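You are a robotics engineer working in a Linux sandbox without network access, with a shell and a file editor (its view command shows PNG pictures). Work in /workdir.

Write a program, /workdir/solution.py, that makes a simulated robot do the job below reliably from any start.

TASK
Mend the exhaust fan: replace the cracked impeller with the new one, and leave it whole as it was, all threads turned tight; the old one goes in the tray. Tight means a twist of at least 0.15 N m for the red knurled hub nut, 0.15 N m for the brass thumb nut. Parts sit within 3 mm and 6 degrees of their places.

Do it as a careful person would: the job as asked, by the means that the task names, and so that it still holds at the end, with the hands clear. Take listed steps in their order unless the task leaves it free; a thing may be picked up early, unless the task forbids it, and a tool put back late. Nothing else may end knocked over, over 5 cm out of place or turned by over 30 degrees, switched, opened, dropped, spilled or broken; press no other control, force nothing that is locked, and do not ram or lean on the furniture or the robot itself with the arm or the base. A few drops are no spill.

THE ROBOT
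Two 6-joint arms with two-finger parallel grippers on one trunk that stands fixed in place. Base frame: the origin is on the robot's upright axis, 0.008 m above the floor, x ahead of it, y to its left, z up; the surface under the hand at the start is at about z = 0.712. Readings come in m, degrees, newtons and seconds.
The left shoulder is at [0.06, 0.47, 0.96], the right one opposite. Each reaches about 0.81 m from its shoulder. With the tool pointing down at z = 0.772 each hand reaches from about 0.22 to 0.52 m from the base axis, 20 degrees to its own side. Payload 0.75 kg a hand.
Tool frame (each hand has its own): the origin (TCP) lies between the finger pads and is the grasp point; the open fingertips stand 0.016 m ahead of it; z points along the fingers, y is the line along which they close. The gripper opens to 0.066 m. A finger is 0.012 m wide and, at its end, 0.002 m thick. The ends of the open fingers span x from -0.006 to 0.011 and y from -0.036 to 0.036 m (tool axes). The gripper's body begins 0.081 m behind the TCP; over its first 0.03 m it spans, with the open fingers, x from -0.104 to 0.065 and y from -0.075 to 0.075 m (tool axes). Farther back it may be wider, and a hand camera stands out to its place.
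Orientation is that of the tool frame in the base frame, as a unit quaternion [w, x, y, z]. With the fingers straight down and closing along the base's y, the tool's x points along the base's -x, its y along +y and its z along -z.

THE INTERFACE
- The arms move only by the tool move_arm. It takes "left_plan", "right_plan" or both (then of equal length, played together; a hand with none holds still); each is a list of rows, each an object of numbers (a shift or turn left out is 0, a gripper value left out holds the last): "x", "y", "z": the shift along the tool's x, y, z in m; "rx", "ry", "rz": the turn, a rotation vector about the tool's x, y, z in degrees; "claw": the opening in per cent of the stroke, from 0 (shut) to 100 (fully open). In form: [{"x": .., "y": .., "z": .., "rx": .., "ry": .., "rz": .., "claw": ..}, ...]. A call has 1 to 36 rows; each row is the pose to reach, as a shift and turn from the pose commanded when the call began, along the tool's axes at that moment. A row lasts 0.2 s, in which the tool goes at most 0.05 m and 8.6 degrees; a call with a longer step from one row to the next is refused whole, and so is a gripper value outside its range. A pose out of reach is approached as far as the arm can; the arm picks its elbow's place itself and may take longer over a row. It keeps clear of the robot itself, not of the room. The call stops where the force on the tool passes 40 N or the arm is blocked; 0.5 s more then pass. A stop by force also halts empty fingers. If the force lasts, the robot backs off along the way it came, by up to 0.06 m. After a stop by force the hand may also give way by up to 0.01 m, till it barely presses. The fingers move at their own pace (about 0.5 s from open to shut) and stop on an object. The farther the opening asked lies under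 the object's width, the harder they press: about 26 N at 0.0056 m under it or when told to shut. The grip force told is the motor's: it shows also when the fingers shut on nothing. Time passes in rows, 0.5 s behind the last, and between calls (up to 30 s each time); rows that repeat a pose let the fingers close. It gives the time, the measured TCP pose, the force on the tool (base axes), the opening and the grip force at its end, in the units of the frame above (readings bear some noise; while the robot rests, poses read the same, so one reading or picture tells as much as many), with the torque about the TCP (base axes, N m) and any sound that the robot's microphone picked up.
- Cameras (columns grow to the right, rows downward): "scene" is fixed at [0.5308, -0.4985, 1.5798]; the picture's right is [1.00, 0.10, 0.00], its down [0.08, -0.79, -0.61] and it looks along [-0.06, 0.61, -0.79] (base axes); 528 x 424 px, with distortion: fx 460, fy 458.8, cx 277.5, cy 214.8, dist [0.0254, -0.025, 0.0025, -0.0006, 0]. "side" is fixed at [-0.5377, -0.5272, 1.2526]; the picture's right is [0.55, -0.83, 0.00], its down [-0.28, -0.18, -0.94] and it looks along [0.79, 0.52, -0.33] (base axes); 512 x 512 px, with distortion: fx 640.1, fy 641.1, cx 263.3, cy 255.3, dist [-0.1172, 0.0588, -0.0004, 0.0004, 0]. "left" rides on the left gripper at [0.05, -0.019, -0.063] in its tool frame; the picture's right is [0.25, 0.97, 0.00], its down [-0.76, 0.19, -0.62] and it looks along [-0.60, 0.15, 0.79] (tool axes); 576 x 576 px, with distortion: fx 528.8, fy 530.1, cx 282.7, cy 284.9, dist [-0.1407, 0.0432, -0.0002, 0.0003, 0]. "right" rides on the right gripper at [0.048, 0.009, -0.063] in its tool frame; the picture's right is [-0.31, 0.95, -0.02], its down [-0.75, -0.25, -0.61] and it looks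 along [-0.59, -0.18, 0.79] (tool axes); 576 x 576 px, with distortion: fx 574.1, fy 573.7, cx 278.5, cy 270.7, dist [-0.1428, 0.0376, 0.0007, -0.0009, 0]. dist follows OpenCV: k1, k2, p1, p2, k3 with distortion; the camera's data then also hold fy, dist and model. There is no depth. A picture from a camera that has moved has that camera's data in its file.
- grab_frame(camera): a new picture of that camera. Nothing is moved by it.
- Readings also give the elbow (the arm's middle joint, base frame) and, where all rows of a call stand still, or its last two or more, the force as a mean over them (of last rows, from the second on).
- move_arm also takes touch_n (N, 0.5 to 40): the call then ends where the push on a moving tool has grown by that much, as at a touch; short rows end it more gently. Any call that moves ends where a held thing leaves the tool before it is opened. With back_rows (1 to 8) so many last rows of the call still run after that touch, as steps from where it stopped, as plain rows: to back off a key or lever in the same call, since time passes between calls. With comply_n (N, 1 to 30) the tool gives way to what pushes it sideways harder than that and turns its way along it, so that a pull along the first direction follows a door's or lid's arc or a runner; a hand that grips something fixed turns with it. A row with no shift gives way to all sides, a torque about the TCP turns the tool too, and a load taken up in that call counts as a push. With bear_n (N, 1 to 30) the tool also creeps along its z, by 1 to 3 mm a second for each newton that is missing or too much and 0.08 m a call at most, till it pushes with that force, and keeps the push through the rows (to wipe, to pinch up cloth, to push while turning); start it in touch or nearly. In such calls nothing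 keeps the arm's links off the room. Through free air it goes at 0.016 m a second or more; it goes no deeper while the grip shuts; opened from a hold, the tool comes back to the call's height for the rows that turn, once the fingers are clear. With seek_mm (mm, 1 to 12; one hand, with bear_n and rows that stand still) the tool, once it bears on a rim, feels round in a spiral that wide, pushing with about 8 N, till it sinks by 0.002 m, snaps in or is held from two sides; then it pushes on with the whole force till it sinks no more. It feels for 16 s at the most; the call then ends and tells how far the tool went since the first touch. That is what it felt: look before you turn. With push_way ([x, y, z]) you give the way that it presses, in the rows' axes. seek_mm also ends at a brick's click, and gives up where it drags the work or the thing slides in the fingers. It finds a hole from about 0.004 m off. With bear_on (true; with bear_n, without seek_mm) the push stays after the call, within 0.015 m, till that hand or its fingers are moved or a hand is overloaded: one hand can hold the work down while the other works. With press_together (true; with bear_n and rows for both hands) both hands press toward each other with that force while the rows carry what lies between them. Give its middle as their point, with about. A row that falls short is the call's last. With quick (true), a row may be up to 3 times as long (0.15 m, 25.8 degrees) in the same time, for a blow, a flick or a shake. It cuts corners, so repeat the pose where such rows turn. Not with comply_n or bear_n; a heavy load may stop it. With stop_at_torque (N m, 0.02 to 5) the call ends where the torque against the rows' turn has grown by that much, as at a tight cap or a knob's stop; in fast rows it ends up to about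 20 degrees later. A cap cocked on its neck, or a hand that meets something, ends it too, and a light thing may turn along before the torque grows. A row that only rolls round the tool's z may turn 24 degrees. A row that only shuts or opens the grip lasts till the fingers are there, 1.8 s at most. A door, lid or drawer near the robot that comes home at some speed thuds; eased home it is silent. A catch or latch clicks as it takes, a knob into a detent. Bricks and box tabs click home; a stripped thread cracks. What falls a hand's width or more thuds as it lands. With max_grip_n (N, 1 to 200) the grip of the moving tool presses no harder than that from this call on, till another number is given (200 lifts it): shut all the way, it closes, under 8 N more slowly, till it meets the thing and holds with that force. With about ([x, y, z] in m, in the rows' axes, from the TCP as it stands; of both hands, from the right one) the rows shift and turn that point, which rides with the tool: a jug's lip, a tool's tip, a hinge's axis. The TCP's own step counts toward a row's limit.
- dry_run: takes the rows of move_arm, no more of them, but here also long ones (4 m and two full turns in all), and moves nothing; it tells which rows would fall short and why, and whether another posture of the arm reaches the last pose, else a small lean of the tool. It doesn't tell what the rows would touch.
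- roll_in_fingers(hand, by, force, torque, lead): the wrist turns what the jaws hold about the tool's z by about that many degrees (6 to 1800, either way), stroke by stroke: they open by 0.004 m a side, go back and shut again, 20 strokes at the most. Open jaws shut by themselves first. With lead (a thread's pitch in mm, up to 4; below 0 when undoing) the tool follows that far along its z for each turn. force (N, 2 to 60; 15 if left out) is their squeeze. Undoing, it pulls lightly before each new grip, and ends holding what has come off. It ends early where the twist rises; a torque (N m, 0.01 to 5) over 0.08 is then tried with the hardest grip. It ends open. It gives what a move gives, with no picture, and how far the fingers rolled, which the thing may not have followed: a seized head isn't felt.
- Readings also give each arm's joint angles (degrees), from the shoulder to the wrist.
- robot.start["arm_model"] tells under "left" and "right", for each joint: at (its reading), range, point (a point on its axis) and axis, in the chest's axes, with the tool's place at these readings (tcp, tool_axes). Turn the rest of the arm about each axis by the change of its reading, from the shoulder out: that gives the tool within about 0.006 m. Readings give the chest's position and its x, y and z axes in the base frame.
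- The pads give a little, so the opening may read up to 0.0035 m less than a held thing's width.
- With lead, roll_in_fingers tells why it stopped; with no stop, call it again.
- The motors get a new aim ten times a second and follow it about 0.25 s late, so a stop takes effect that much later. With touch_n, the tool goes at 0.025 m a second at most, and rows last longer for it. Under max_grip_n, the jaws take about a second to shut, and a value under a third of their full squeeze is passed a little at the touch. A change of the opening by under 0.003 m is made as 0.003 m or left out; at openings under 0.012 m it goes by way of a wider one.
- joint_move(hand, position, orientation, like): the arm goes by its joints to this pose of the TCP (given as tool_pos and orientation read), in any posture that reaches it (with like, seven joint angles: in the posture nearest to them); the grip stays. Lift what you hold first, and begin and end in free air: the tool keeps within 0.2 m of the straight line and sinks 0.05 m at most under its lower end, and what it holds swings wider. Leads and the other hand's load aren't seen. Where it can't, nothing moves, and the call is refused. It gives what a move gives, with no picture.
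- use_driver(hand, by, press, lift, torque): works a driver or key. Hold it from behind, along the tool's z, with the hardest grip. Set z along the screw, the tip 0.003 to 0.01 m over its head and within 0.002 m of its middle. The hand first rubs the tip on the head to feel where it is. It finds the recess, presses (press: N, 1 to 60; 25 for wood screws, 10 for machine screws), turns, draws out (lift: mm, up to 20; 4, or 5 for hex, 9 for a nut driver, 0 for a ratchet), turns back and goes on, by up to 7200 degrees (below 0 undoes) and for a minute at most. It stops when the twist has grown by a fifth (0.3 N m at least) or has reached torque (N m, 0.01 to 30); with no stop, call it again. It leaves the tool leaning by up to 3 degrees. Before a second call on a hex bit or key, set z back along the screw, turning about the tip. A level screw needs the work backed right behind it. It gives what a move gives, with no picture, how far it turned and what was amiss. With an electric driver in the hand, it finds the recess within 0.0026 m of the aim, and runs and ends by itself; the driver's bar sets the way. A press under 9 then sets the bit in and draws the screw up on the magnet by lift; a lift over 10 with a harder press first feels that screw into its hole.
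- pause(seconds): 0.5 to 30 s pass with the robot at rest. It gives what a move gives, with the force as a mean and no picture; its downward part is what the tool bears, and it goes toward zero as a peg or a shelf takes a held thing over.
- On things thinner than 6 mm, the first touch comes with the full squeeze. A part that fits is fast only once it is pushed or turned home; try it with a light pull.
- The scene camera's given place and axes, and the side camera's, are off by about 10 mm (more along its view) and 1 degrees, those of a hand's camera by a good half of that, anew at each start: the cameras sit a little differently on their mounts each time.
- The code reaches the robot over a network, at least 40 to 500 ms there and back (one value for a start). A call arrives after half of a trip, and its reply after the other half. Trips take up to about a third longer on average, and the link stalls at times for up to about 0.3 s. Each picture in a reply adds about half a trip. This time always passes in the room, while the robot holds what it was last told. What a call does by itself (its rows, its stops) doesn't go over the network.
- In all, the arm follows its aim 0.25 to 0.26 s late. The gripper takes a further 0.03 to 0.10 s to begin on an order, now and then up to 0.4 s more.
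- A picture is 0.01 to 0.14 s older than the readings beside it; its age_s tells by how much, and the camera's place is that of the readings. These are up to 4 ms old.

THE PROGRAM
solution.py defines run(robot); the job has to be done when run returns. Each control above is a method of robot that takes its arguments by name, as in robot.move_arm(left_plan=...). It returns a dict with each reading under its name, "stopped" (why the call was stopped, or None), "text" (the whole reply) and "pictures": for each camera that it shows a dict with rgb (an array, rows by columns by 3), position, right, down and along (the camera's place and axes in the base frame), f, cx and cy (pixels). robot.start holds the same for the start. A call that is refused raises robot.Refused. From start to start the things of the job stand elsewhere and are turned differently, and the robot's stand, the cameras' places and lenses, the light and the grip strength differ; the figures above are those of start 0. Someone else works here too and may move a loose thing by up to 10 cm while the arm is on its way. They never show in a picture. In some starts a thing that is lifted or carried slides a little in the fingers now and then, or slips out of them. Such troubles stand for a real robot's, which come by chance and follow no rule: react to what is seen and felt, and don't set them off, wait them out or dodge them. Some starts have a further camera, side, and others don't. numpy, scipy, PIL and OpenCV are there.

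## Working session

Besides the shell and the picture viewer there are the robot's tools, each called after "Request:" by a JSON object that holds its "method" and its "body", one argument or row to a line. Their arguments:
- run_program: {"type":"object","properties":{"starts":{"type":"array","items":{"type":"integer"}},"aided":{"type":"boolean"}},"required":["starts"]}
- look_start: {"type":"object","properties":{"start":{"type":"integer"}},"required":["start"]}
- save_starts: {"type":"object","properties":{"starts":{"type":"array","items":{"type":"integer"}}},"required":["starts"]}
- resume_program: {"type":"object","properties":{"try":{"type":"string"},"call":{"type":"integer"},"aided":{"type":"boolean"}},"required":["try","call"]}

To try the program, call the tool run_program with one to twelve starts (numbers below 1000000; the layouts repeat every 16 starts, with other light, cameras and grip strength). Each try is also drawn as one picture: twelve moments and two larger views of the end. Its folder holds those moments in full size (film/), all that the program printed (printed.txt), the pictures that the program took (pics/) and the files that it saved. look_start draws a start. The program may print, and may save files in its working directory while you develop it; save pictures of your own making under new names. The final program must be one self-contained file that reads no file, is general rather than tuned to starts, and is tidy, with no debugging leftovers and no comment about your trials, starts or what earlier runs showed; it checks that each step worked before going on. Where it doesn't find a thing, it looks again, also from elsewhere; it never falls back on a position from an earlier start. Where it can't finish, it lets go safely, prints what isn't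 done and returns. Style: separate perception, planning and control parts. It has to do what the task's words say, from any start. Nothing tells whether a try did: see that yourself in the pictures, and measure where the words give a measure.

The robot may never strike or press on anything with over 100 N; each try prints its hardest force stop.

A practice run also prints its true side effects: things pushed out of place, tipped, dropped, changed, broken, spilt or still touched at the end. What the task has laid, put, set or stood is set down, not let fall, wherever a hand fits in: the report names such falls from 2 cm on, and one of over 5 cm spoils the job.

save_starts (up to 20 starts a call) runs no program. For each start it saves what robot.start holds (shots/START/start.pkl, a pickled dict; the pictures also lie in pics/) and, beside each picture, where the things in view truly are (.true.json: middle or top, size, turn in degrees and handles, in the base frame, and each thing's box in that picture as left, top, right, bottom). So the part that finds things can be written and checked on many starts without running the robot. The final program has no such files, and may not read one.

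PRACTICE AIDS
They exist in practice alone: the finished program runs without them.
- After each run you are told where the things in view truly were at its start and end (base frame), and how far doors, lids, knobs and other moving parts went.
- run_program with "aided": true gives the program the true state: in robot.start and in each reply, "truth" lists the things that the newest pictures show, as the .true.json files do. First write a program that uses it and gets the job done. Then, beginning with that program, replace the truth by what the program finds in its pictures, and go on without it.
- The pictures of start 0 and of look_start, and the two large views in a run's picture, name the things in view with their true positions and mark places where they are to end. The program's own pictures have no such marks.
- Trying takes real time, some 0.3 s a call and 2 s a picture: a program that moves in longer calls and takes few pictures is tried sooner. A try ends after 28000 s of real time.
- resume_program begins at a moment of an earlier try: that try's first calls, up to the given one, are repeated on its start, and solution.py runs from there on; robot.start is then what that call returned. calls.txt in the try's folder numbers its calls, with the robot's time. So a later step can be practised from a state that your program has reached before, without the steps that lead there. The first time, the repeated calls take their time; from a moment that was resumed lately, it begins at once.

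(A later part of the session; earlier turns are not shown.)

```bash
cd /workdir && cat src/f_job.py
```

```text
# ======================================================================================
# The job
# ======================================================================================

TABLE_GUESS = 0.712
SCALE_GUESS = 0.96 * MM
TRIES = 5
LIGHT_GRIP, CARRYING_GRIP, FULL_GRIP = 11, 20, 200
TIGHT = 0.15

# Places (x, y, heading in degrees) from which the left hand sees all that the arms reach.
SURVEY = [(0.42, 0.47, -20), (0.28, 0.45, 0), (0.30, 0.33, 40), (0.42, 0.22, 95),
          (0.52, 0.30, 80), (0.42, 0.32, 15), (0.40, 0.47, -90), (0.42, 0.27, -90),
          (0.32, 0.08, -90), (0.27, 0.15, -45), (0.27, 0.2, 5)]


class Lost(Setback):
    """A thing is not where it was last seen."""

    def __init__(self, thing):
        super().__init__(f"the {thing.name} is not where it was")
        self.thing = thing


class Job:
    def __init__(self, robot):
        self.left, self.right = Arm(robot, "left"), Arm(robot, "right")
        self.arm = self.left
        self.bench = self.floor = self.home = self.workplace = None

    def steps(self):
        yield "find the things", self.survey
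        bench = self.bench
        fasteners = [bench.near_nut, bench.far_nut, bench.guard, bench.hub_nut, bench.collar]
        yield "get the right hand's bearings", self.prepare_right_arm
        yield "bring the fan within reach", partial(self.slide_fan, self.workplace, 6 * MM)
        for part in fasteners + [bench.old]:
            yield f"take off the {part.name}", partial(self.remove, part)
            if part is bench.guard:
                yield "see how the impeller sits", self.note_blades
        yield "fetch the new impeller", self.fetch_new
        yield "fit the new impeller", partial(self.fit, bench.new)
        yield "lay the cracked impeller in the tray", self.discard_old
        for part in reversed(fasteners):
            yield f"fit the {part.name}", partial(self.fit, part)
        yield "slide the fan back", partial(self.slide_fan, self.home, 20 * MM)
        yield "take the hands away", self.rest

    def attempt(self, step):
        """Does a step; after a setback it sorts things out and starts the step again."""
        setback = None
        for _ in range(TRIES):
            try:
                if setback:
                    self.recover(setback)
                step()
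                return True
            except Setback as trouble:
                print(f"Setback: {trouble}.")
                setback = trouble
        return False

    def recover(self, setback):
        arm, lost = self.arm, getattr(setback, "thing", None)
        if arm.load and not self.holding():
            lost, arm.load = arm.load, None
            lost.pose = arm.pose @ arm.hold
        if not arm.load:
            arm.open(max(arm.opening, 44 * MM))
        if self.bench:
            arm.travel(shifted(arm.pose, max(self.level - arm.pose[2, 3], 0) * UP), self.level)
        arm.anchor()
        if lost:
            self.find(lost)

    # ---- getting about

    @property
    def level(self):
        """The height at which a hand and its load pass over the things of the job."""
        return self.bench.table + 0.16

    def rest(self):
        shoulder = self.arm.chain.shoulder
        goal = pointing_down(shoulder * (1, 0.9, 1) + (0.28, 0, 0.07))
        self.arm.travel(goal, goal[2, 3], STROKE)

    def use(self, arm):
        """Lets an arm work while the other one keeps out of the way."""
        if arm is not self.arm:
            self.rest()
            self.arm = arm

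    # ---- finding things

    def survey(self):
        """Finds the fan, calibrates the left arm on it, finds the rest and plans the parking."""
        for arm in (self.right, self.left):
            self.arm = arm
            arm.anchor()
            self.rest()
        poses = [pointing_down((x, y, arm.pose[2, 3]), yaw * DEG) for x, y, yaw in SURVEY]
        self.find_fingers(poses)
        shots = [self.shot_from(pose) for pose in poses]
        bench = self.find_fan(shots)
        views = [arm.placed(*shot) for shot in shots]
        for thing in (bench.new, bench.tray):
            fits = [bench.scan(view, thing, np.array([0.4, 0]), 0.45) for view in views]
            fit = most_agreed([fit for fit in fits if fit.share > 0.7 and fit.count > 60])
            if fit is None:
                raise Setback(f"the {thing.name} is not in sight")
            thing.pose = fit.pose
        self.floor = Floor(views, bench.table)
        for thing in bench.standing():
            self.floor.add_under(thing)
        self.home, self.workplace = bench.fan.pose, workplace(arm.chain, bench)
        places = plan_parking(self.floor, arm.chain, bench, self.workplace)
        if places is None:
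            raise Setback("there is no room to lay the parts")
        for part, place in places.items():
            part.parking = place
        self.bench = bench

    def shot_from(self, pose):
        self.arm.move(self.arm.chain.within_reach(pose), opening=STROKE)
        return self.arm.photograph(), self.arm.joints, self.arm.opening

    def find_fingers(self, poses):
        """Finds how the camera sits on the hand, against a ground that sets off the fingers."""
        arm, fits = self.arm, []
        for pose in poses:
            arm.move(arm.chain.within_reach(pose), opening=40 * MM)
            fits.append(find_mount(arm.photograph(), arm.mount, arm.opening))
            if fits[-1].share > 0.92:
                break
        if best_of(fits).share < 0.5:
            raise Setback("the camera does not show the fingers")
        arm.mount = best_of(fits).pose

    def find_fan(self, shots):
        """Finds the fan and its size, and with these the errors of the arm's readings."""
        arm, mount, draft = self.arm, self.arm.mount, Bench(SCALE_GUESS)
        shape, sightings, fan = draft.assembly(), [], None
        for shot in sorted(shots, key=lambda shot: shot[0].camera[1, 2]):
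            fit = best_of(search(arm.placed(*shot), shape, np.array([0.4, 0.1, TABLE_GUESS]), 0.4,
                                 np.pi, 20 * MM, 4 * DEG))
            if fit.share > 0.68 and fit.count > 250:
                fan = levelled(draft.fan.turned_like(fit.pose, arm.chain.bearing(fit.pose[:3, 3])))
                break
        if fan is None:
            raise Setback("the fan is not in sight")
        above, bearing = fan[:3, 3] + 0.23 * UP, arm.chain.bearing(fan[:3, 3])
        rolled = [self.shot_from(pointing_down(above, bearing + yaw * DEG))
                  for yaw in (-125, 0, 125)]
        for shot in [shot] + rolled + [other for other in shots if other is not shot]:
            view = arm.placed(*shot)
            sighting = sight(view, shot[1], shape, fan, len(sightings) < 4)
            if sighting:
                sightings.append(sighting)
                arm.chain, arm.mount, size, fan, _ = calibrate(arm.nominal, mount, sightings, fan,
                                                               known=False)
        if len(sightings) < 4:
            raise Setback("the fan is not seen well enough")
        bench = Bench(SCALE_GUESS * size)
        bench.set_fan(fan)
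        bench.table = fan[2, 3]
        return bench

    def prepare_right_arm(self):
        self.use(self.right)
        arm, fan, sightings = self.arm, self.bench.fan.pose, []
        poses = [vantage(arm.chain, fan[:3, 3], height, swing * DEG)
                 for height, swing in ((0.3, -25), (0.3, 20), (0.22, 0))]
        self.find_fingers(poses)
        mount = arm.mount
        for pose in poses:
            shot = self.shot_from(pose)
            sighting = sight(arm.placed(*shot), arm.joints, self.bench.assembly(), fan, True)
            if sighting:
                sightings.append(sighting)
                arm.chain, arm.mount, *_ = calibrate(arm.nominal, mount, sightings, fan, known=True)
        self.use(self.left)
        if not sightings:
            raise Lost(self.bench.fan)

    def note(self, thing, pose):
        if thing is self.bench.fan:
            self.bench.set_fan(pose)
        else:
            thing.pose = pose

    def see(self, thing, doubt, view=None, yaw_doubt=None):
        """Corrects the pose of a thing that should be within about `doubt` of where it was."""
        view = view or self.arm.look()
        yaw_doubt = yaw_doubt or (doubt / 0.1 if thing.period else 1e-4)
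        covariance = spread(doubt, 0.5 * DEG, yaw_doubt, min(doubt, 2.5 * MM))
        fit = locate(view, self.bench.shape_of(thing), levelled(thing.pose), covariance, 4)
        if fit.share < 0.55 or fit.count < 20:
            raise Lost(self.bench.fan if thing.on_pin else thing)
        self.note(thing, fit.pose)

    def look_past_load(self):
        """A picture of the scene; it also shows how the load sits in the fingers."""
        arm, view = self.arm, self.arm.look()
        part = arm.load
        if part is None:
            return view
        for doubt, angle in ((1.5 * MM, 2 * DEG), (5 * MM, 10 * DEG)):
            covariance = spread(doubt, angle, angle if part.period else 1e-4)
            fit = locate(view, part.shape, arm.pose @ arm.hold, covariance, 4)
            if fit.share > 0.55 and self.holding():
                arm.hold = inverse(arm.pose) @ fit.pose
                return view.without(part.shape.hulls, fit.pose)
        raise Setback(f"the {part.name} is not seen in the fingers")

    def find(self, thing):
        """Looks for a thing from ever more places round where it was last seen."""
        arm, last = self.arm, np.r_[thing.pose[:2, 3], self.bench.table]
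        aims = [(last, 0), (last, 70 * DEG), (last, -70 * DEG)]
        aims += [(last + 0.1 * around(np.array(k * np.pi / 2)), 0) for k in range(4)]
        for target, swing in aims:
            pose = vantage(arm.chain, target, 0.22, swing)
            pose[1, 3] = np.clip(pose[1, 3], -0.5, 0.5)
            arm.travel(pose, self.level, None if arm.load else STROKE)
            fit = self.bench.scan(self.look_past_load(), thing, last, 0.22)
            if fit.share > 0.72 and fit.count > 0.3 * thing.shape.count:
                self.note(thing, thing.turned_like(fit.pose, yaw_of(thing.pose)))
                return
        raise Lost(thing)

    # ---- taking and setting down

    def holding(self):
        return abs(self.arm.opening - self.arm.load.width + 1.5 * MM) < 5 * MM

    def heading_for(self, part):
        """From where to hold a part so that the camera sees its pin when it is fitted."""
        if part is self.bench.guard:
            return yaw_of(part.pose)
        bearing = self.arm.chain.bearing(part.pose[:3, 3])
        if not part.period:
            return bearing
        x, y = self.arm.mount[:2, 3]
        return bearing + wrap(yaw_of(part.pose) + np.arctan2(y, x) - bearing, part.period)

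    def approach(self, part, heading, lean=0.0):
        """Brings the open fingers round a part, looking at it on the way."""
        arm = self.arm
        goal = shifted(grasp(part, part.pose, heading, lean), 65 * MM * UP)
        arm.travel(goal, self.level, part.width + 14 * MM)
        self.see(self.bench.fan if part.on_pin else part, 5 * MM)
        for height, doubt in ((28 * MM, 2.5 * MM), (0, 1.5 * MM)):
            goal = shifted(grasp(part, part.pose, heading, lean), height * UP)
            arm.move(goal, stride=SLOW)
            self.see(part, doubt)

    def take(self, part, heading, lean=0.0):
        arm = self.arm
        arm.settle(grasp(part, part.pose, heading, lean))
        arm.grip(CARRYING_GRIP)
        arm.load, arm.hold = part, inverse(arm.pose) @ part.pose
        arm.hold[1, 3] = 0
        if not self.holding():
            arm.load = None
            raise Setback(f"the fingers missed the {part.name}")

    def pick_up(self, part, heading, lean=0.0):
        self.approach(part, heading, lean)
        self.take(part, heading, lean)
        self.arm.move(shifted(self.arm.pose, 25 * MM * UP), stride=SLOW)

    def hand_for(self, pose):
        """Where the hand has to be for its load to have this pose."""
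        return pose @ inverse(self.arm.hold)

    def handy(self, pose):
        """The pose for the load, turned so that the hand points away from its shoulder."""
        angle = self.arm.chain.bearing(pose[:3, 3]) - yaw_of(self.hand_for(pose))
        return pose @ upright((0, 0, 0), angle)

    def let_go(self):
        arm = self.arm
        arm.load.pose = arm.pose @ arm.hold
        arm.open(arm.load.width + 14 * MM)
        arm.load = None

    def lower(self, pose):
        """Lowers the load toward the pose until it is borne."""
        arm = self.arm
        for depth in np.array([4, 8, 12]) * MM:
            goal = shifted(self.hand_for(pose), -depth * UP)
            arm.move(goal, stride=CREEP, free=False)
            if arm.pose[2, 3] - goal[2, 3] > 2.5 * MM:
                return

    def set_down(self, pose):
        arm, part = self.arm, self.arm.load
        arm.travel(shifted(self.hand_for(pose), 35 * MM * UP), self.level)
        self.look_past_load()
        self.lower(pose)
        self.let_go()
        arm.move(shifted(arm.pose, 35 * MM * UP), stride=SLOW)
        self.see(part, 3 * MM)

    def slide_fan(self, goal, tolerance):
        """Slides the whole fan over the table by the guard's knob."""
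        self.use(self.left)
        arm, fan, guard = self.arm, self.bench.fan, self.bench.guard
        for _ in range(3):
            if distance(fan.pose, goal) < tolerance and abs(gap(fan.pose, goal)[5]) < 12 * DEG:
                return
            heading = self.heading_for(guard)
            self.approach(guard, heading)
            arm.settle(grasp(guard, guard.pose, heading))
            arm.grip(FULL_GRIP)
            start = upright(np.r_[fan.pose[:2, 3], goal[2, 3]], yaw_of(fan.pose))
            arm.move(goal @ inverse(start) @ arm.pose, stride=CREEP, free=False)
            self.bench.set_fan(shifted(fan.pose, (arm.pose - guard.pose)[:3, 3] * (1, 1, 0)))
            arm.open(guard.width + 20 * MM)
            arm.move(shifted(arm.pose, 65 * MM * UP), stride=SLOW)
            self.see(fan, 5 * MM, yaw_doubt=6 * DEG)
        raise Setback("the fan does not slide where it should")

    # ---- nuts

    def spin(self, nut, sense):
        """Turns a nut (+1 on, -1 off) stroke by stroke until it moves along its pin no more."""
        arm, rises = self.arm, []
        self.approach(nut, self.heading_for(nut))
        seat = self.bench.above_seat(nut, 0)[2, 3]
        for _ in range(14):
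            arm.roll_to(-sense * ROLL_LIMIT, opening=nut.width + 12 * MM)
            self.see(nut, 1.5 * MM)
            nut.rise = nut.pose[2, 3] - seat
            rises.append(nut.rise)
            stalled = len(rises) > 2 and sense * (rises[-3] - nut.rise) < 0.9 * nut.pitch
            if stalled and sense * (3 * MM - nut.rise) > 0:
                return
            arm.settle(grasp(nut, nut.pose, yaw_of(arm.pose)), 1.2 * MM)
            stuck = sense < 0 and nut.rise - rises[0] < 0.5 * nut.pitch
            arm.roll_to(sense * ROLL_LIMIT, advance=sense * nut.pitch, opening=0,
                        max_grip_n=FULL_GRIP if stuck else LIGHT_GRIP)
        raise Setback(f"the {nut.name} does not run on its thread")

    def tighten(self, nut):
        """Turns a seated nut on in small steps until the wrist feels that it is tight."""
        arm, twists = self.arm, [0]
        arm.roll_to(-60 * DEG)
        self.see(nut, 1.5 * MM)
        arm.settle(grasp(nut, nut.pose, yaw_of(arm.pose)))
        arm.roll(4 * DEG)
        friction = arm.twist
        arm.grip(FULL_GRIP)
        while min(twists[-2:]) < 1.7 * TIGHT and len(twists) < 25:
            arm.roll(3 * DEG)
            twists.append(arm.twist - friction)
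        arm.open(nut.width + 14 * MM)
        if np.median(twists[-3:]) < 1.25 * TIGHT:
            raise Setback(f"the {nut.name} is not tight")

    # ---- taking apart and putting together

    def remove(self, part):
        self.use(self.left)
        if part.on_pin and not self.arm.load:
            self.pull_off(part)
        if self.arm.load:
            guard = part is self.bench.guard
            self.set_down(part.parking if guard else self.handy(part.parking))

    def pull_off(self, part):
        """Undoes a part and draws it off its pin, making sure that the fan stays down."""
        arm, bench = self.arm, self.bench
        if part.pitch:
            self.spin(part, -1)
            arm.roll_to(0)
            self.see(part, 1.5 * MM)
        else:
            self.approach(part, self.heading_for(part))
        self.take(part, yaw_of(arm.pose))
        start, seat = arm.pose, bench.above_seat(part, 0)
        part.on_pin = False
        for lift in (8 * MM, part.travel - part.rise + 8 * MM):
            arm.move(shifted(start, lift * UP), stride=CREEP, free=False)
            self.see(bench.fan, 2.5 * MM, self.look_past_load())
            if (bench.above_seat(part, 0) - seat)[2, 3] > 3.5 * MM:
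                arm.move(shifted(start, -2 * MM * UP), stride=CREEP, free=False)
                self.let_go()
                part.on_pin = True
                raise Setback(f"the {part.name} is not free")
        arm.move(shifted(arm.pose, 20 * MM * UP), stride=SLOW)

    def note_blades(self):
        """Notes how the old impeller is turned; the new one will be fitted alike."""
        bench, old = self.bench, self.bench.old
        self.arm.travel(vantage(self.arm.chain, old.pose[:3, 3], 0.12), self.level, STROKE)
        view = self.arm.look()
        self.see(bench.fan, 4 * MM, view)
        self.see(old, 1 * MM, view, yaw_doubt=old.period / 5)
        old.seat = bench.new.seat = upright(old.seat[:3, 3],
                                            yaw_of(old.pose) - yaw_of(bench.fan.pose))

    def fit(self, part):
        """Puts a part on its pin and makes sure that it sits home."""
        self.use(self.left)
        arm = self.arm
        if not part.on_pin:
            if not arm.load:
                heading = self.heading_for(part)
                lean = least_lean(arm.chain, part, (part.pose, heading))
                if lean is None:
                    raise Setback(f"the {part.name} is out of reach")
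                self.pick_up(part, heading, lean)
            self.thread_on(part)
        if part.pitch:
            self.spin(part, +1)
            self.tighten(part)
        arm.move(shifted(arm.pose, 40 * MM * UP), stride=SLOW)
        self.inspect(part)

    def over_pin(self, part, rise):
        """The load's pose at a height above its seat."""
        pose = self.bench.above_seat(part, rise)
        return part.turned_like(pose, yaw_of(self.handy(pose)))

    def thread_on(self, part):
        """Lines up the held part with its pin, lowers it and lets it go."""
        arm, bench = self.arm, self.bench
        arm.travel(self.hand_for(self.over_pin(part, part.travel + 40 * MM)), self.level)
        self.see(bench.fan, 4 * MM, self.look_past_load())
        for attempt in range(12):
            arm.move(self.hand_for(self.over_pin(part, part.travel + 8 * MM)), stride=SLOW)
            self.see(bench.fan, 1 * MM, self.look_past_load())
            aside = 0.6 * MM * np.sqrt(attempt) * around(np.array(2.4 * attempt))
            above, within = (shifted(self.hand_for(self.over_pin(part, part.travel + rise)), aside)
                             for rise in (3.5 * MM, -7 * MM))
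            arm.move(above, stride=CREEP)
            arm.settle(above, 0.7 * MM)
            arm.move(within, stride=SLOW, free=False)
            self.look_past_load()
            part.rise = (inverse(bench.above_seat(part, 0)) @ arm.pose @ arm.hold)[2, 3]
            if part.rise < part.travel - 2.2 * MM:
                break
        else:
            raise Setback(f"the {part.name} does not go on its pin")
        if not part.pitch:
            self.lower(self.over_pin(part, 0))
            part.rise = 0.0
        self.let_go()
        part.on_pin = True

    def inspect(self, part):
        bench, view = self.bench, self.arm.look()
        self.see(part, 2.5 * MM, view)
        pose = part.pose
        self.see(bench.fan, 2.5 * MM, view.without(part.shape.hulls, pose))
        offset = inverse(bench.above_seat(part, 0)) @ pose
        if abs(offset[2, 3]) > 2.5 * MM:
            raise Setback(f"the {part.name} does not sit home")
        part.rise = 0.0

    # ---- the impellers' ways

    def lean_for(self, arm, part, *poses):
        lean = least_lean(arm.chain, part, *[(pose, arm.chain.bearing(pose[:3, 3]))
                                             for pose in poses])
        return np.inf if lean is None else lean

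    def carry_over(self, part, pose):
        """Moves a part to a pose on the table with the arm that reaches both places best."""
        if not self.arm.load:
            leans = {arm: self.lean_for(arm, part, part.pose, pose)
                     for arm in (self.left, self.right)}
            arm = min(leans, key=leans.get)
            if np.isinf(leans[arm]):
                raise Setback(f"the {part.name} is out of reach")
            self.use(arm)
            self.pick_up(part, arm.chain.bearing(part.pose[:3, 3]), leans[arm])
        if self.bench.in_tray(pose):
            self.find(self.bench.tray)
            pose = shifted(self.bench.tray.pose, TRAY_FLOOR * MM * UP)
        self.set_down(self.handy(pose))

    def meeting_place(self, part):
        """Where one hand can leave a part for the other."""
        bench, floor = self.bench, self.floor
        shoulders = [arm.chain.shoulder for arm in (self.left, self.right)]
        costs = np.maximum(*[floor.distances(shoulder) for shoulder in shoulders])
        costs[floor.points[..., 0] < TRUNK_FRONT] = np.inf
        taken = [(thing.shape, thing.pose) for thing in bench.standing(part)]
        places = [bench.tray.pose, floor.spot(part.shape.repeated(6), [0], taken, costs, 9 * MM)]
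        return min((place for place in places if place is not None),
                   key=lambda place: max(distance(place, pose_of(at)) for at in shoulders))

    def fetch_new(self):
        new = self.bench.new
        if self.arm.load or self.lean_for(self.left, new, new.pose) > 20 * DEG:
            self.carry_over(new, self.meeting_place(new))

    def discard_old(self):
        old, tray = self.bench.old, self.bench.tray
        for _ in range(3):
            if self.bench.in_tray(old.pose) and not self.arm.load:
                return
            direct = min(self.lean_for(arm, old, old.pose, tray.pose)
                         for arm in (self.left, self.right))
            meeting = self.meeting_place(old)
            relayed = self.lean_for(self.right, old, meeting, tray.pose)
            self.carry_over(old, tray.pose if direct <= max(relayed, 22 * DEG) else meeting)
        raise Setback("the cracked impeller is not in the tray")


def run(robot):
    job = Job(robot)
    steps = job.steps()
    for name, step in steps:
        if not job.attempt(step):
            print("Not done:", name)
            return
    print("The fan is mended.")
```

```bash
cd /workdir && cat dev/hook.py dev/tools.py dev/build.py dev/log.sh dev/smoke.py dev/mont.py; ls runs; cat solution.py
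```

```text
import sys,traceback
from tools import *
import lib
KEY={'near thumb nut':'thumb','far thumb nut':'thumb','guard':'guard','hub nut':'hub','collar':'collar','cracked impeller':'cracked','new impeller':'new imp','fan':'green','tray':'tray'}
def install(spy,J):
    def P(*a): print(spy.n,*a)
    def wrap_(cls,name,before=None,after=None):
        f=getattr(cls,name)
        def g(*a,**k):
            c=before(*a,**k) if before else None;r=f(*a,**k)
            if after: after(c,r,*a,**k)
            return r
        setattr(cls,name,g)
    def state(j):
        b=j.bench
        return b and dict(scale=b.scale,table=b.table,things={t.name:(t.pose,t.on_pin,getattr(t,'rise',0),getattr(t,'seat',0)) for t in b.parts+[b.fan,b.tray]},load=j.arm.load and j.arm.load.name,hold=j.arm.hold)
    wrap_(Arm,'photograph',None,lambda c,r,a:keep(spy,a,'',state=state(J[0])))
    last=[None]
    wrap_(lib,'locate',None,lambda c,r,v,sh,e,*a,**k:last.__setitem__(0,(r,e)))
    def fitinfo():
        r,e=last[0];return '%s %.2f/%d'%(g6(gap(e,r.pose)),r.share,r.count)
    def logged(name,f):
        old=getattr(Job,name)
        def g(j,*a,**k):
            try: return old(j,*a,**k)
            finally:
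                try:
                    t=f(j,*a,**k)
                    if t: P(t)
                except Exception as e: P('log error',repr(e))
        setattr(Job,name,g)
    def tell(t):
        if t.pose is None or not spy.true(KEY[t.name]): return ''
        x=min(spy.true(KEY[t.name]),key=lambda x:np.linalg.norm(x['centre']-t.pose[:3,3]));return 'T%s y%d t%d'%([round(v*1000) for v in x['centre'][:2]+x['foot_top_z'][:1]],x['yaw'],x['tilt'])
    logged('see',lambda j,t,d,*a,**k:'   see %s %s %s'%(t.name,fitinfo(),tell(t))+(' rise %.2f'%((t.pose-j.bench.above_seat(t,0))[2,3]*1000) if t.on_pin else ''))
    logged('look_past_load',lambda j:j.arm.load and '   held %s w%.1f F%s %s'%(fitinfo(),j.arm.opening*1000,j.arm.read('force'),tell(j.arm.load)))
    logged('find_fingers',lambda j,p:'mount %s %s'%(mm(j.arm.mount[:3,3]),fitinfo()))
    wrap_(lib,'calibrate',None,lambda c,r,ch,m,s,*a,**k:P('cal',len(s),'%.2f/%d'%s[-1].fit[2:],'size %.3f'%(r.size*.96),mm(r.landmark[:3,3]),((ch.home-r.chain.home)/DEG).round(1),'misfit %.1f'%r.misfit.std(),[round(t['size'][0]/.17,3) for t in spy.true('green')]))
    wrap_(Bench,'scan',None,lambda c,r,b,v,t,*a:r.share>.65 and P('   scan',t.name,mm(r.pose[:3,3]),'%.2f/%d'%r[2:]))
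    wrap_(Arm,'settle',lambda *a,**k:spy.n,lambda c,r,a,g,*x,**k:spy.n>c and P('   settle',spy.n-c,g6(gap(g,a.pose))))
    wrap_(Arm,'move',None,lambda c,r,a,*g,**k:(k.get('free')==False or np.linalg.norm(gap(g[-1],a.pose)[:3])>.006) and P('   moved',g6(gap(g[-1],a.pose)),'F',a.read('force')))
    wrap_(Arm,'roll',None,lambda c,r,a,an,*g,**k:abs(an)<5*DEG and print('%.2f'%a.twist,end=' '))
    for n in('approach','take','spin','tighten','thread_on','set_down','inspect','find','carry_over','pick_up','let_go','lower'):
        wrap_(Job,n,(lambda n:lambda j,*a,**k:P(n,j.arm.side[0],*[getattr(x,'name',None) or (round(x/DEG) if np.ndim(x)==0 and n!='spin' else mm(x[:3,3]) if np.ndim(x)==2 else x) for x in a]))(n))
    vs=[]
    wrap_(Floor,'__init__',lambda f,views,h:vs.__setitem__(slice(None),views))
    wrap_(lib,'plan_parking',None,lambda c,r,f,ch,b,w:cv2.imwrite('floor.png',floor_picture(f,vs[::-1],b,r,w)))
def go(robot,until=None,extra=None):
    sys.stdout=open('out.txt','w',buffering=1)
    try:
        first=0;spy=Spy(robot)
        if robot.start.get('clock',1)>0:
            f=sorted(glob.glob('/workdir/runs/*/state_*_%.1f.pkl'%robot.start['clock']))[-1];print('resumed',f)
            job,first,spy.n=pickle.load(open(f,'rb'));job.left.robot=job.right.robot=spy
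        else: job=Job(spy)
        install(spy,[job])
        if extra and extra(job,spy): return
        for k,(name,step) in enumerate(job.steps()):
            if k<first: continue
            if k>first:
                c=spy.pause(seconds=.5)['clock'];pickle.dump((job,k,spy.n),open('state_%d_%.1f.pkl'%(spy.n,c),'wb'))
            print('=== STEP',spy.n,name,'(%.0fs)'%(time.time()-spy.t0))
            if until and until in name: return
            if not job.attempt(step): print('FAILED',name);return
        print('FINISHED')
    except Exception: traceback.print_exc(file=sys.stdout)
import sys,pickle,json,glob,time,os
sys.path.insert(0,'/workdir/dev')
from lib import *
np.set_printoptions(suppress=True,precision=3,linewidth=190)
def mm(v): return (np.asarray(v)*1000).round(1)
def g6(g): return '%s %s'%(mm(g[:3]),(g[3:]/DEG).round(1))
def picture(view,sc=1):
    im=((view.rgb[...,::-1].clip(0,255)/255.)**.7*255).astype(np.uint8)
    return cv2.resize(im,None,fx=sc,fy=sc,interpolation=cv2.INTER_CUBIC)
def draw(view,shape,pose,im=None,sc=1):
    if im is None: im=picture(view,sc)
    P,U,N,K=view.outline(shape,pose);ok=view.shows(U)
    if ok.sum()<1: return im
    off,c=view.nearest_edges(U[ok],N[ok],K[ok],3);good=(abs(off)<1.2)&(c>.038)
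    for u,g in zip(U[ok],good): cv2.circle(im,tuple(np.round(((u+.5)*sc-.5)*8).astype(int).tolist()),12,(0,255,0) if g else (0,0,255),-1,cv2.LINE_AA,3)
    return im
def sheet(ims,cols,size,out,labels=None):
    rows=(len(ims)+cols-1)//cols;M=np.zeros((rows*size,cols*size,3),np.uint8)
    for k,im in enumerate(ims):
        s=size/max(im.shape[:2]);im=cv2.resize(im,None,fx=s,fy=s,interpolation=cv2.INTER_AREA if s<1 else cv2.INTER_CUBIC)[:size,:size]
        r,c=divmod(k,cols);M[r*size:r*size+im.shape[0],c*size:c*size+im.shape[1]]=im
        if labels: cv2.putText(M,str(labels[k]),(c*size+3,r*size+14),0,.45,(0,255,255),1)
    cv2.imwrite('/workdir/v/'+out,M)
class Fake:
    def __init__(s,start): s.start=start
class Spy:
    """wraps the robot: numbers calls, logs them, keeps each picture's data"""
    def __init__(s,robot,n=0):
        s.robot=robot;s.start=robot.start;s.Refused=robot.Refused;s.n=n;s.last=robot.start;s.truth=robot.start.get('truth',[]);s.log=open('calls.log','w',buffering=1);s.t0=time.time()
    def __getstate__(s): return {}
    def __setstate__(s,d): pass
    def __getattr__(s,name):
        if name.startswith('_') or name=='robot': raise AttributeError(name)
        def call(**kw):
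            r=getattr(s.robot,name)(**kw);s.n+=1
            if name=='grab_frame':
                s.truth=r.get('truth',[]);s.shot={k:v for k,v in r['pictures'][kw['camera']].items() if k!='rgb'};os.makedirs('own',exist_ok=True);cv2.imwrite('own/%d.png'%s.n,r['pictures'][kw['camera']]['rgb'][...,::-1],[cv2.IMWRITE_PNG_COMPRESSION,1])
                print(s.n,'picture',kw['camera'],file=s.log)
            elif 'clock' in r:
                s.last=r;h=kw.get('hand') or ('left' if 'left_plan' in kw else 'right');rows=kw.get(h+'_plan',[{}])
                ex=[l for l in r['text'].split('\n') if not l.startswith(('clock','left_','right_','chest','left joints','right joints'))]
                print(s.n,name[:5],h[0],'t%.0f/%.0f'%(r['clock'],time.time()-s.t0),len(rows),{k:round(v*(1000 if k in 'xyz' else 1),1) for k,v in {**rows[0],**rows[-1]}.items() if abs(v)>(.001 if k in 'xyz' else 1) or k=='claw'},
                      {k:v for k,v in kw.items() if k not in(h+'_plan','hand','position','orientation')} or '',mm(r[h+'_tool_pos']),'j7',r[h+'_joint angles'][6],'F',r.get(h+'_mean force',r[h+'_force']),'Tz',r[h+'_wrist_torque'][2],'w',mm(r[h+'_gripper_width']),r[h+'_grasp_force'],ex or '',file=s.log)
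            return r
        return call
    def true(s,name): return [t for t in s.truth if name in t['name']]
    def tell(s,*names):
        return '; '.join('%s %s y%d t%d'%(t['name'].split()[0]+'.'+t['name'].split()[-1],[round(x*1000) for x in t['centre'][:2]+t['foot_top_z']],t['yaw'],t['tilt']) for n in names for t in s.true(n))
def keep(spy,arm,tag,**more):
    with open('views.pkl','ab') as f:
        pickle.dump(dict(n=spy.n,tag=tag,shot=spy.shot,side=arm.side,reading=arm.reading,pose=arm.pose,mount=arm.mount.copy(),joints=arm.joints,opening=arm.opening,truth=spy.truth,**more),f)
def records(run):
    out=[]
    with open(f'/workdir/runs/{run}/views.pkl','rb') as f:
        while True:
            try: r=pickle.load(f)
            except EOFError: return out
            r['run']=run;out.append(r)
def view_of(r,fingers=True):
    v=View({**r['shot'],'rgb':cv2.imread(f"/workdir/runs/{r['run']}/own/{r['n']}.png")[...,::-1]});v.camera=r['pose']@r['mount']
    if fingers: v=v.without(finger_hulls(r['opening']),r['pose'])
    return v
def bundle(mk,P,free,items,rngs=(10,8,6,5,4,3,3,3),tilt=.05):
    """items: [view,pose,scale]; mk(P)->Shape in mm"""
    P=dict(P);n=len(free)
    def alledges(sh,eye): return Edges(*sh.contours(eye),None)
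    for rng in rngs:
        Js=[];O=[];W=[]
        base=mk(P);var={k:mk({**P,k:P[k]+.01}) for k in free}
        for i,(v,T,sc) in enumerate(items):
            eye=carry(inverse(T),v.camera[:3,3]);sh=base.placed(scale=sc);e=alledges(sh,eye);X=carry(T,e.points);U=v.project(X)
            al=unit(v.project(carry(T,e.points+1e-4*e.tangents))-U);N=np.c_[-al[:,1],al[:,0]];ok=~hidden(e.points,eye,sh.solids)&v.shows(U)
            X,U,N=X[ok],U[ok],N[ok];off,st=v.nearest_edges(U,N,e.kinds[ok],rng)
            G=np.stack([((v.project(X+1e-5*a)-U)*N).sum(1)/1e-5 for a in np.eye(3)],1)
            J=np.zeros((len(U),n+6*len(items)));J[:,n+6*i:n+6*i+6]=np.c_[G*MM,np.cross(X-T[:3,3],G)*DEG]
            for j,k in enumerate(free):
                e2=alledges(var[k].placed(scale=sc),eye);J[:,j]=((carry(T,e2.points[ok])-X)*G).sum(1)/.01
            Js.append(J);O.append(off);W.append(np.clip((st-.02)/.06,0,1))
        J=np.vstack(Js);off=np.concatenate(O);w0=np.concatenate(W);x=np.zeros(J.shape[1]);D=np.diag([.05]*n+[.05,.05,.05,tilt,tilt,.05]*len(items))
        for c in(rng,rng*.6,rng*.35,rng*.3):
            w=w0/(1+((off-J@x)/c)**2)**2;H=(J.T*w)@J+D;x=np.linalg.solve(H,(J.T*w)@off)
        for j,k in enumerate(free):P[k]+=x[j]
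        for i,it in enumerate(items): it[1]=nudged(it[1],x[n+6*i:n+6*i+6]*np.r_[[MM]*3,[DEG]*3])
    sd=np.sqrt(np.diag(np.linalg.inv(H)))
    print('med',np.median(abs(off-J@x)).round(2),' '.join(f'{k}={P[k]:.2f}({sd[j]:.2f})' for j,k in enumerate(free)))
    return P
def rectify(view,T,scale,half,px):
    g=np.linspace(-half,half,px);x,y=np.meshgrid(g,-g);U=view.project(carry(T,np.stack([x,y,0*x],-1)*scale))
    im=cv2.remap(picture(view),np.float32(U),None,cv2.INTER_CUBIC)
    for k in range(-int(half//10),int(half//10)+1):
        for j in range(-int(half//10),int(half//10)+1): cv2.circle(im,(int(px/2+k*10*px/2/half),int(px/2+j*10*px/2/half)),2 if k==j==0 else 1,(255,0,0),-1)
    return im

def fitfan(r,sh,sd=4*MM):
    v=view_of(r);A=lever(r['fan'][:3,3]-r['pose'][:3,3]);f=locate(v,sh.placed(scale=r['scale']),r['fan'],A@spread(sd,1.5*DEG,1.5*DEG)@A.T,4);return [v,f.pose,r['scale']]
def truepose(r,name):
    t=min([t for t in r['truth'] if name in t['name']],key=lambda t:np.linalg.norm(t['centre']-r['pose'][:3,3]))
    return upright([*t['centre'][:2],t['centre'][2]-t['size'][2]/2],t['yaw']*DEG)
def fitpart(r,name,sh,yaw=1e-4,tilt=.5*DEG):
    v=view_of(r);f=locate(v,sh.placed(scale=r['scale']),truepose(r,name),spread(3*MM,tilt,yaw),4);return [v,f.pose,r['scale']]
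def truths(run):
    T={}
    for r in records(run):
        for t in r['truth']: t.setdefault('centre',t.get('top'));T.setdefault(t['name'],t)
    return T
def foot(t,add=0): return upright([*t['centre'][:2],t['foot_top_z'][0]],(t['yaw']+add)*DEG)
def runs(pat): return [r.split('/')[-1] for r in sorted(glob.glob('/workdir/runs/'+pat+'*'),key=lambda s:int(s.split('start')[-1]))]
def floor_picture(fl,vs,b,pl,w):
    P=cv2.resize(fl.points,None,fx=2,fy=2);im=np.zeros(P.shape,np.uint8)
    for v in vs[::-1]:
        U=np.float32(v.project(P));m=v.shows(U);im[m]=cv2.remap(picture(v),U,None,1)[m]
    def con(m,col): cv2.drawContours(im,cv2.findContours(cv2.resize(np.uint8(m),None,fx=2,fy=2),cv2.RETR_LIST,1)[0],-1,col,1)
    con(fl.table,(0,255,0));con(fl.roomy(),(0,255,255));con(fl.footprint(b.fan.shape,w,0),(255,255,0))
    for th in b.standing(): con(fl.footprint(th.shape,th.pose,0),(255,0,0))
    for p,T in (pl or {}).items(): con(cv2.morphologyEx(fl.footprint(p.shape,T,0),cv2.MORPH_CLOSE,np.ones((3,3))),(0,0,255))
    return im[::-1,::-1][:,20:480]
import glob,sys
def source(skip=()):
    return ''.join(open(f).read() for f in sorted(glob.glob('/workdir/src/[a-z]_*.py')) if f.split('/')[-1][0] not in skip).rstrip()+'\n'
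if __name__=='__main__':
    open('/workdir/dev/lib.py','w').write(source())
    if 'final' in sys.argv: open('/workdir/solution.py','w').write(source())
#!/bin/bash
# log.sh run from to
awk -v a=$2 -v b=$3 '{n=($1=="===")?$3:$1; if(n ~ /^[0-9]+$/) c=n} c>=a && c<=b' /workdir/runs/$1/${4:-out.txt} | sed -E 's/ +/ /g; s/\[ /[/g; s/ \]/]/g; s/, /,/g; s/ thumb nut//; s/ impeller//' | cut -c1-${5:-170}
"""flow test against a crude stand-in for the robot; fits return what was expected"""
from tools import *
import lib,hook
N=sys.argv[1];run='015_start'+N;st=pickle.load(open(f'/workdir/runs/{run}/start.pkl','rb'));T=truths(run);J=[None]
class Mock:
    class Refused(Exception): pass
    def __init__(s):
        s.start=st;s.arms={h:Arm(Fake(st),h) for h in('left','right')};s.r=dict(st);s.t=0
    def put(s,h,aim):
        a=s.arms[h];a.aim=aim;a.joints=a.nominal.solve(aim,a.joints);q=a.joints-a.nominal.slack(a.joints)[0];P=a.nominal.forward(q)[0]
        assert abs(q[5])<175*DEG and np.linalg.norm(gap(a.nominal.forward(a.joints)[0],aim))<.002,('reach',q/DEG)
        j=np.zeros(7);j[a.JOINTS]=q*a.senses/DEG;s.r={**s.r,h+'_tool_pos':P[:3,3],h+'_orientation':np.roll(Rotation.from_matrix(P[:3,:3]).as_quat(),1),h+'_joint angles':j,'stopped':None,'text':''}
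    def joint_move(s,hand,position,orientation): s.put(hand,pose_of(position,Rotation.from_quat(np.roll(orientation,-1)).as_matrix()));return s.r
    def pause(s,seconds): return s.r
    def move_arm(s,left_plan=None,right_plan=None,**k):
        h='left' if left_plan else 'right';a=s.arms[h];base=a.aim;rows=left_plan or right_plan;assert len(rows)<=36;json.dumps([rows,k])
        for r in rows:
            g=lambda *n:np.array([r.get(x,0) for x in n],float);s.put(h,base@pose_of(g(*'xyz'),turn(g('rx','ry','rz')*DEG)))
            if 'claw' in r:
                assert 0<=r['claw']<=100;s.r[h+'_gripper_width']=r['claw']*STROKE/100 or min(J[0].bench.parts,key=lambda p:np.linalg.norm(carry(p.pose,(p.tips+.016)*UP)-J[0].arm.pose[:3,3])).width-.001
        s.t=s.t+.05 if abs(rows[-1].get('rz',0)-3)<.01 else 0;s.r[h+'_wrist_torque']=[0,0,s.t]
        return s.r
    def grab_frame(s,camera): return st
def fit(v,sh,e,*a,**k): return Fit(e,np.eye(6)*1e-8,1.,400)
lib.locate=lib.refine=fit;lib.search=lambda v,sh,c,r,p,*a:[fit(v,sh,foot(T['green exhaust fan'],45) if p==np.pi else foot(T['tray']) if p==np.pi/2 else foot(T['new impeller']))]
lib.bare_table=lambda v,P:(P[...,1]<.65)
old=Job.__init__
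def init(j,r): old(j,r);J[0]=j
Job.__init__=init;roll=Arm.roll
def rl(a,angle,advance=0.,**k):
    roll(a,angle,advance,**k)
    if advance:
        b=J[0].bench;p=min([p for p in b.parts if p.pitch],key=lambda p:distance(p.pose,a.pose));p.pose=b.above_seat(p,np.clip(p.rise-np.sign(advance)*.001,0,.0065))
Arm.roll=rl;hook.keep=lambda *a,**k:0;cv2.imwrite=lambda *a:0
os.makedirs('/tmp/smoke',exist_ok=True);os.chdir('/tmp/smoke');hook.go(Mock())
import sys, cv2, numpy as np
out=sys.argv[1]; cols=int(sys.argv[2]); size=int(sys.argv[3]); files=sys.argv[4:]
ims=[]
for f in files:
    im=cv2.imread(f); h,w=im.shape[:2]; s=size/max(h,w)
    im=cv2.resize(im,(int(w*s),int(h*s)),interpolation=cv2.INTER_AREA if s<1 else cv2.INTER_CUBIC)
    ims.append((f,im))
H=max(i.shape[0] for _,i in ims)
rows=(len(ims)+cols-1)//cols
M=np.zeros((rows*H,cols*size,3),np.uint8)
for k,(f,im) in enumerate(ims):
    r,c=divmod(k,cols); M[r*H:r*H+im.shape[0],c*size:c*size+im.shape[1]]=im
    cv2.putText(M,'/'.join(f.split('/')[-3:]).replace('pics/','')[-34:-4],(c*size+3,r*H+14),0,0.45,(0,255,255),1)
cv2.imwrite(out,M)
002_start3
004_start3
005_start3
006_start3
007_start3
008_start3
009_start0
009_start3
009_start6
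010_start6
011_start11
011_start3
011_start6
012_start6
013_start6
014_start6
015_start0
015_start1
015_start10
015_start13
015_start14
015_start15
015_start2
015_start4
015_start5
015_start7
015_start8
015_start9
016_start12
016_start2
016_start8
017_start12
017_start2
017_start8
import sys; sys.path.insert(0,'/workdir/dev')
from hook import go
def run(robot): go(robot)
```

```bash
cd /workdir && for s in 2 8 12; do echo "#### $s"; grep -E "STEP|Setback|FAIL|FINI|rror|lib.py" runs/017_start$s/out.txt; ls runs/017_start$s; done
```

```text
#### 2
=== STEP 0 find the things (0s)
=== STEP 38 get the right hand's bearings (86s)
=== STEP 53 bring the fan within reach (110s)
=== STEP 65 take off the near thumb nut (158s)
=== STEP 117 take off the far thumb nut (342s)
Setback: stopped in row 7 (left hand): the held thing left the tool; the commanded pose is now the measured one.
=== STEP 181 take off the guard (527s)
=== STEP 200 see how the impeller sits (582s)
=== STEP 203 take off the hub nut (587s)
=== STEP 251 take off the collar (719s)
=== STEP 273 take off the cracked impeller (758s)
=== STEP 294 fetch the new impeller (800s)
=== STEP 295 fit the new impeller (801s)
Setback: the new impeller is not where it was.
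=== STEP 329 lay the cracked impeller in the tray (857s)
Setback: the tray is not where it was.
Setback: the tray is not where it was.
Setback: the tray is not where it was.
Setback: the tray is not where it was.
Setback: the tray is not where it was.
FAILED lay the cracked impeller in the tray
calls.log
calls.txt
film
film.png
floor.png
out.txt
own
pics
printed.txt
solution.py
state_117_257.3.pkl
state_181_397.3.pkl
state_200_430.8.pkl
state_203_436.5.pkl
state_251_539.8.pkl
state_273_579.3.pkl
state_294_620.1.pkl
state_295_621.2.pkl
state_329_681.0.pkl
state_38_87.1.pkl
state_53_116.6.pkl
state_65_139.9.pkl
views.pkl
#### 8
=== STEP 0 find the things (0s)
=== STEP 38 get the right hand's bearings (95s)
=== STEP 53 bring the fan within reach (121s)
=== STEP 54 take off the near thumb nut (121s)
=== STEP 106 take off the far thumb nut (290s)
=== STEP 163 take off the guard (460s)
=== STEP 182 see how the impeller sits (503s)
=== STEP 185 take off the hub nut (508s)
=== STEP 240 take off the collar (671s)
=== STEP 261 take off the cracked impeller (710s)
=== STEP 280 fetch the new impeller (749s)
Setback: the tray is not where it was.
Setback: stopped in row 6 (right hand): the held thing left the tool; the commanded pose is now the measured one.
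Setback: the new impeller is not where it was.
Setback: the new impeller is not where it was.
Setback: the new impeller is not where it was.
FAILED fetch the new impeller
calls.log
calls.txt
film
film.png
floor.png
out.txt
own
pics
printed.txt
solution.py
state_106_240.3.pkl
state_163_367.9.pkl
state_182_402.4.pkl
state_185_408.2.pkl
state_240_529.6.pkl
state_261_567.0.pkl
state_280_604.5.pkl
state_38_91.3.pkl
state_53_122.2.pkl
state_54_123.2.pkl
views.pkl
#### 12
=== STEP 0 find the things (0s)
=== STEP 40 get the right hand's bearings (95s)
=== STEP 55 bring the fan within reach (121s)
=== STEP 56 take off the near thumb nut (121s)
=== STEP 113 take off the far thumb nut (315s)
=== STEP 171 take off the guard (513s)
=== STEP 192 see how the impeller sits (559s)
=== STEP 195 take off the hub nut (564s)
=== STEP 249 take off the collar (716s)
Setback: the fan is not where it was.
=== STEP 272 take off the cracked impeller (761s)
=== STEP 295 fetch the new impeller (809s)
=== STEP 296 fit the new impeller (812s)
=== STEP 316 lay the cracked impeller in the tray (851s)
Setback: the hand does not get there.
Setback: the tray is not where it was.
Setback: the tray is not where it was.
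Setback: the tray is not where it was.
Setback: the tray is not where it was.
FAILED lay the cracked impeller in the tray
calls.log
calls.txt
film
film.png
floor.png
out.txt
own
pics
printed.txt
solution.py
state_113_260.2.pkl
state_171_393.3.pkl
state_192_432.5.pkl
state_195_438.4.pkl
state_249_559.8.pkl
state_272_602.4.pkl
state_295_648.5.pkl
state_296_649.6.pkl
state_316_688.7.pkl
state_40_96.8.pkl
state_55_128.2.pkl
state_56_129.3.pkl
views.pkl
```

```bash
cd /workdir && dev/log.sh 017_start12 195 250; dev/log.sh 017_start12 200 216 calls.log 200; cat runs/017_start12/printed.txt | tail -20 | cut -c1-400
```

```text
=== STEP 195 take off the hub nut (564s)
195 spin l hub nut -1
195 approach l hub nut -33
197 see fan [0.2 -0.4 0.2] [-0.1 0.1 0.1] 0.96/298 T[379,256,712] y-81 t0
199 see hub nut [-0.6 0. 0.6] [0.2 -0.2 0.] 0.87/61 T[379,256,781] y-81 t0 rise 0.61
201 see hub nut [0.5 -0. -0.4] [0.2 -0.1 -0.] 0.79/54 T[379,256,781] y-81 t0 rise 0.19
203 see hub nut [-0.8 0. -0.] [0.1 0.1 0.] 0.81/55 T[379,256,781] y-81 t0 rise 0.17
204 settle 1 [0.4 -0.5 0.5] [-0.2 -0.2 -0.2]
207 see hub nut [-1.2 0.1 0.3] [-0. -0.1 0.] 0.71/48 T[378,257,781] y-114 t0 rise 0.48
208 settle 1 [0.9 -0.7 -0.3] [-0.3 -0. -0.1]
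211 see hub nut [-0.1 -0.1 1.2] [-0. 0.1 -0.] 0.73/49 T[378,256,782] y-144 t0 rise 1.64
214 see hub nut [-0.2 0. 0.7] [0. -0.1 0.] 0.69/47 T[378,256,783] y-172 t0 rise 2.38
217 see hub nut [-0.3 0.1 1.1] [-0.2 -0. -0.] 0.66/45 T[378,256,784] y152 t0 rise 3.49
220 see hub nut [0.5 -0.2 1.5] [-0. 0. 0.] 0.76/51 T[378,256,785] y119 t0 rise 4.95
221 settle 1 [-0.1 0.2 -1.3] [0.1 0.1 -0.]
224 see hub nut [-2. 1.5 0.8] [-0.1 0. -0.] 0.78/52 T[376,258,786] y90 t0 rise 5.79
225 settle 1 [-0.7 0.2 -0.5] [0.1 0. 0.2]
228 see hub nut [-1.9 1.5 1.] [-0. 0. -0.] 0.74/50 T[374,259,787] y60 t0 rise 6.75
229 settle 1 [-0. -0. -1.3] [0.2 -0. -0.1]
232 see hub nut [-0.9 0.5 -0.] [-0.2 0.1 0.] 0.71/48 T[373,260,787] y31 t0 rise 6.71
234 see hub nut [1.1 0. 0.4] [-0.2 -0.1 -0.] 0.72/48 T[373,260,787] y31 t0 rise 7.10
234 take l hub nut -37
236 settle 2 [-0.1 0.3 -0.4] [0. 0.1 -0.3]
238 moved [-0.4 0.4 -0.3] [0.3 0. 0.2] F [2.3 -1.6 -0.8]
239 held [-0.1 0. -0.3] [1. 2.5 -0.] 0.92/33 w22.7 F[2.3 -1.6 -0.8] T[373,260,795] y29 t0
239 see fan [-5.7 3.5 0.2] [-0.1 -0.1 2.9] 0.58/114 T[374,260,712] y-114 t0
240 moved [-1.1 0.4 -0.5] [0.1 0.3 0.] F [1.3 0.3 -1.9]
241 held [-0.1 -0. 0.] [-0.1 0.6 0.] 0.94/34 w22.7 F[1.3 0.3 -1.9] T[373,260,798] y29 t0
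241 see fan [-0.1 -0.2 -0.1] [-0.2 -0. -0.4] 0.57/117 T[374,260,712] y-114 t0
242 set_down l [358.5 387. 715.1]
244 held [0.1 0.1 -0.3] [0.6 0.6 -0.] 1.00/36 w22.7 F[1.5 -0.2 -0.2] T[362,383,750] y51 t4
244 lower l [358.5 387. 715.1]
245 moved [0.3 1.7 3.2] [-0.1 -0.2 -0.1] F [-4.9 4.3 11.3]
245 let_go l
248 see hub nut [-0. 0.3 -0.3] [0. -0. 0.] 0.83/57 T[360,386,712] y50 t0
=== STEP 249 take off the collar (716s)
249 approach l collar -33
200 move_ l t447/571 9 {'x': 1.7,'z': 28.2} [380.1 254.5 802.7] j7 2.5 F [-1.3,-0.3,-0.4] Tz 0.02 w 39.2 0.1 
201 picture left
202 move_ l t450/574 9 {'claw': np.float64(56.5),'rz': np.float64(168.6)} [379.8 254.2 802.7] j7 -165.5 F [-0.9,1.1,-0.7] Tz 0.02 w 36.1 0.1 
203 picture left
204 move_ l t452/576 6 {'x': -1.6,'z': 1.0} [378.5 254.7 801.6] j7 -165.8 F [0.2,-0.3,-0.6] Tz -0.05 w 36.1 0.0 
205 move_ l t456/585 16 {'claw': 0.0,'rz': np.float64(-331.6),'z': np.float64(-1.2)} {'max_grip_n': 200} [377.8 255.1 801.6] j7 165.4 F [0.3,-0.7,-2.6] Tz 0.01 w 22.4 32.9 
206 move_ l t460/588 16 {'claw': np.float64(56.5),'rz': np.float64(331.6)} [378. 254.7 801.6] j7 -164.9 F [0.1,-0.1,0.1] Tz 0.01 w 37.5 0.1 
207 picture left
208 move_ l t462/590 6 {'x': -1.4,'z': 1.2} [377.9 254.7 801.1] j7 -165.1 F [0.5,0.3,-0.3] Tz -0.02 w 37.5 0.1 
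209 move_ l t466/598 16 {'claw': 0.0,'rz': np.float64(-330.9),'z': np.float64(-1.2)} {'max_grip_n': 200} [377.8 254.9 802.1] j7 165.3 F [1.7,-0.5,5.3] Tz -0.03 w 23.5 33.4 
210 move_ l t470/601 16 {'claw': np.float64(56.5),'rz': np.float64(331.3)} [377.3 255.3 802.1] j7 -164.5 F [2.3,-0.9,-0.4] Tz -0.05 w 37.5 0.2 
211 picture left
212 move_ l t475/610 16 {'claw': 0.0,'rz': np.float64(-330.4),'z': np.float64(-1.2)} {'max_grip_n': 11} [377.5 254.9 802.5] j7 164.5 F [2.8,-2.1,3.8] Tz -0.01 w 23.2 9.5 
213 move_ l t479/613 16 {'claw': np.float64(56.5),'rz': np.float64(330.7)} [377.2 255.2 802.5] j7 -165.1 F [2.1,-2.4,-0.2] Tz -0.02 w 37.2 0.0 
214 picture left
215 move_ l t484/623 16 {'claw': 0.0,'rz': np.float64(-331.0),'z': np.float64(-1.2)} {'max_grip_n': 11} [377.5 255.1 803.3] j7 165.2 F [1.8,-1.0,0.8] Tz 0.0 w 22.7 9.8 
216 move_ l t488/627 16 {'claw': np.float64(56.5),'rz': np.float64(331.6)} [376.4 255.5 803.2] j7 -165.1 F [2.0,-1.5,-0.5] Tz -0.01 w 37.5 0.0 
```

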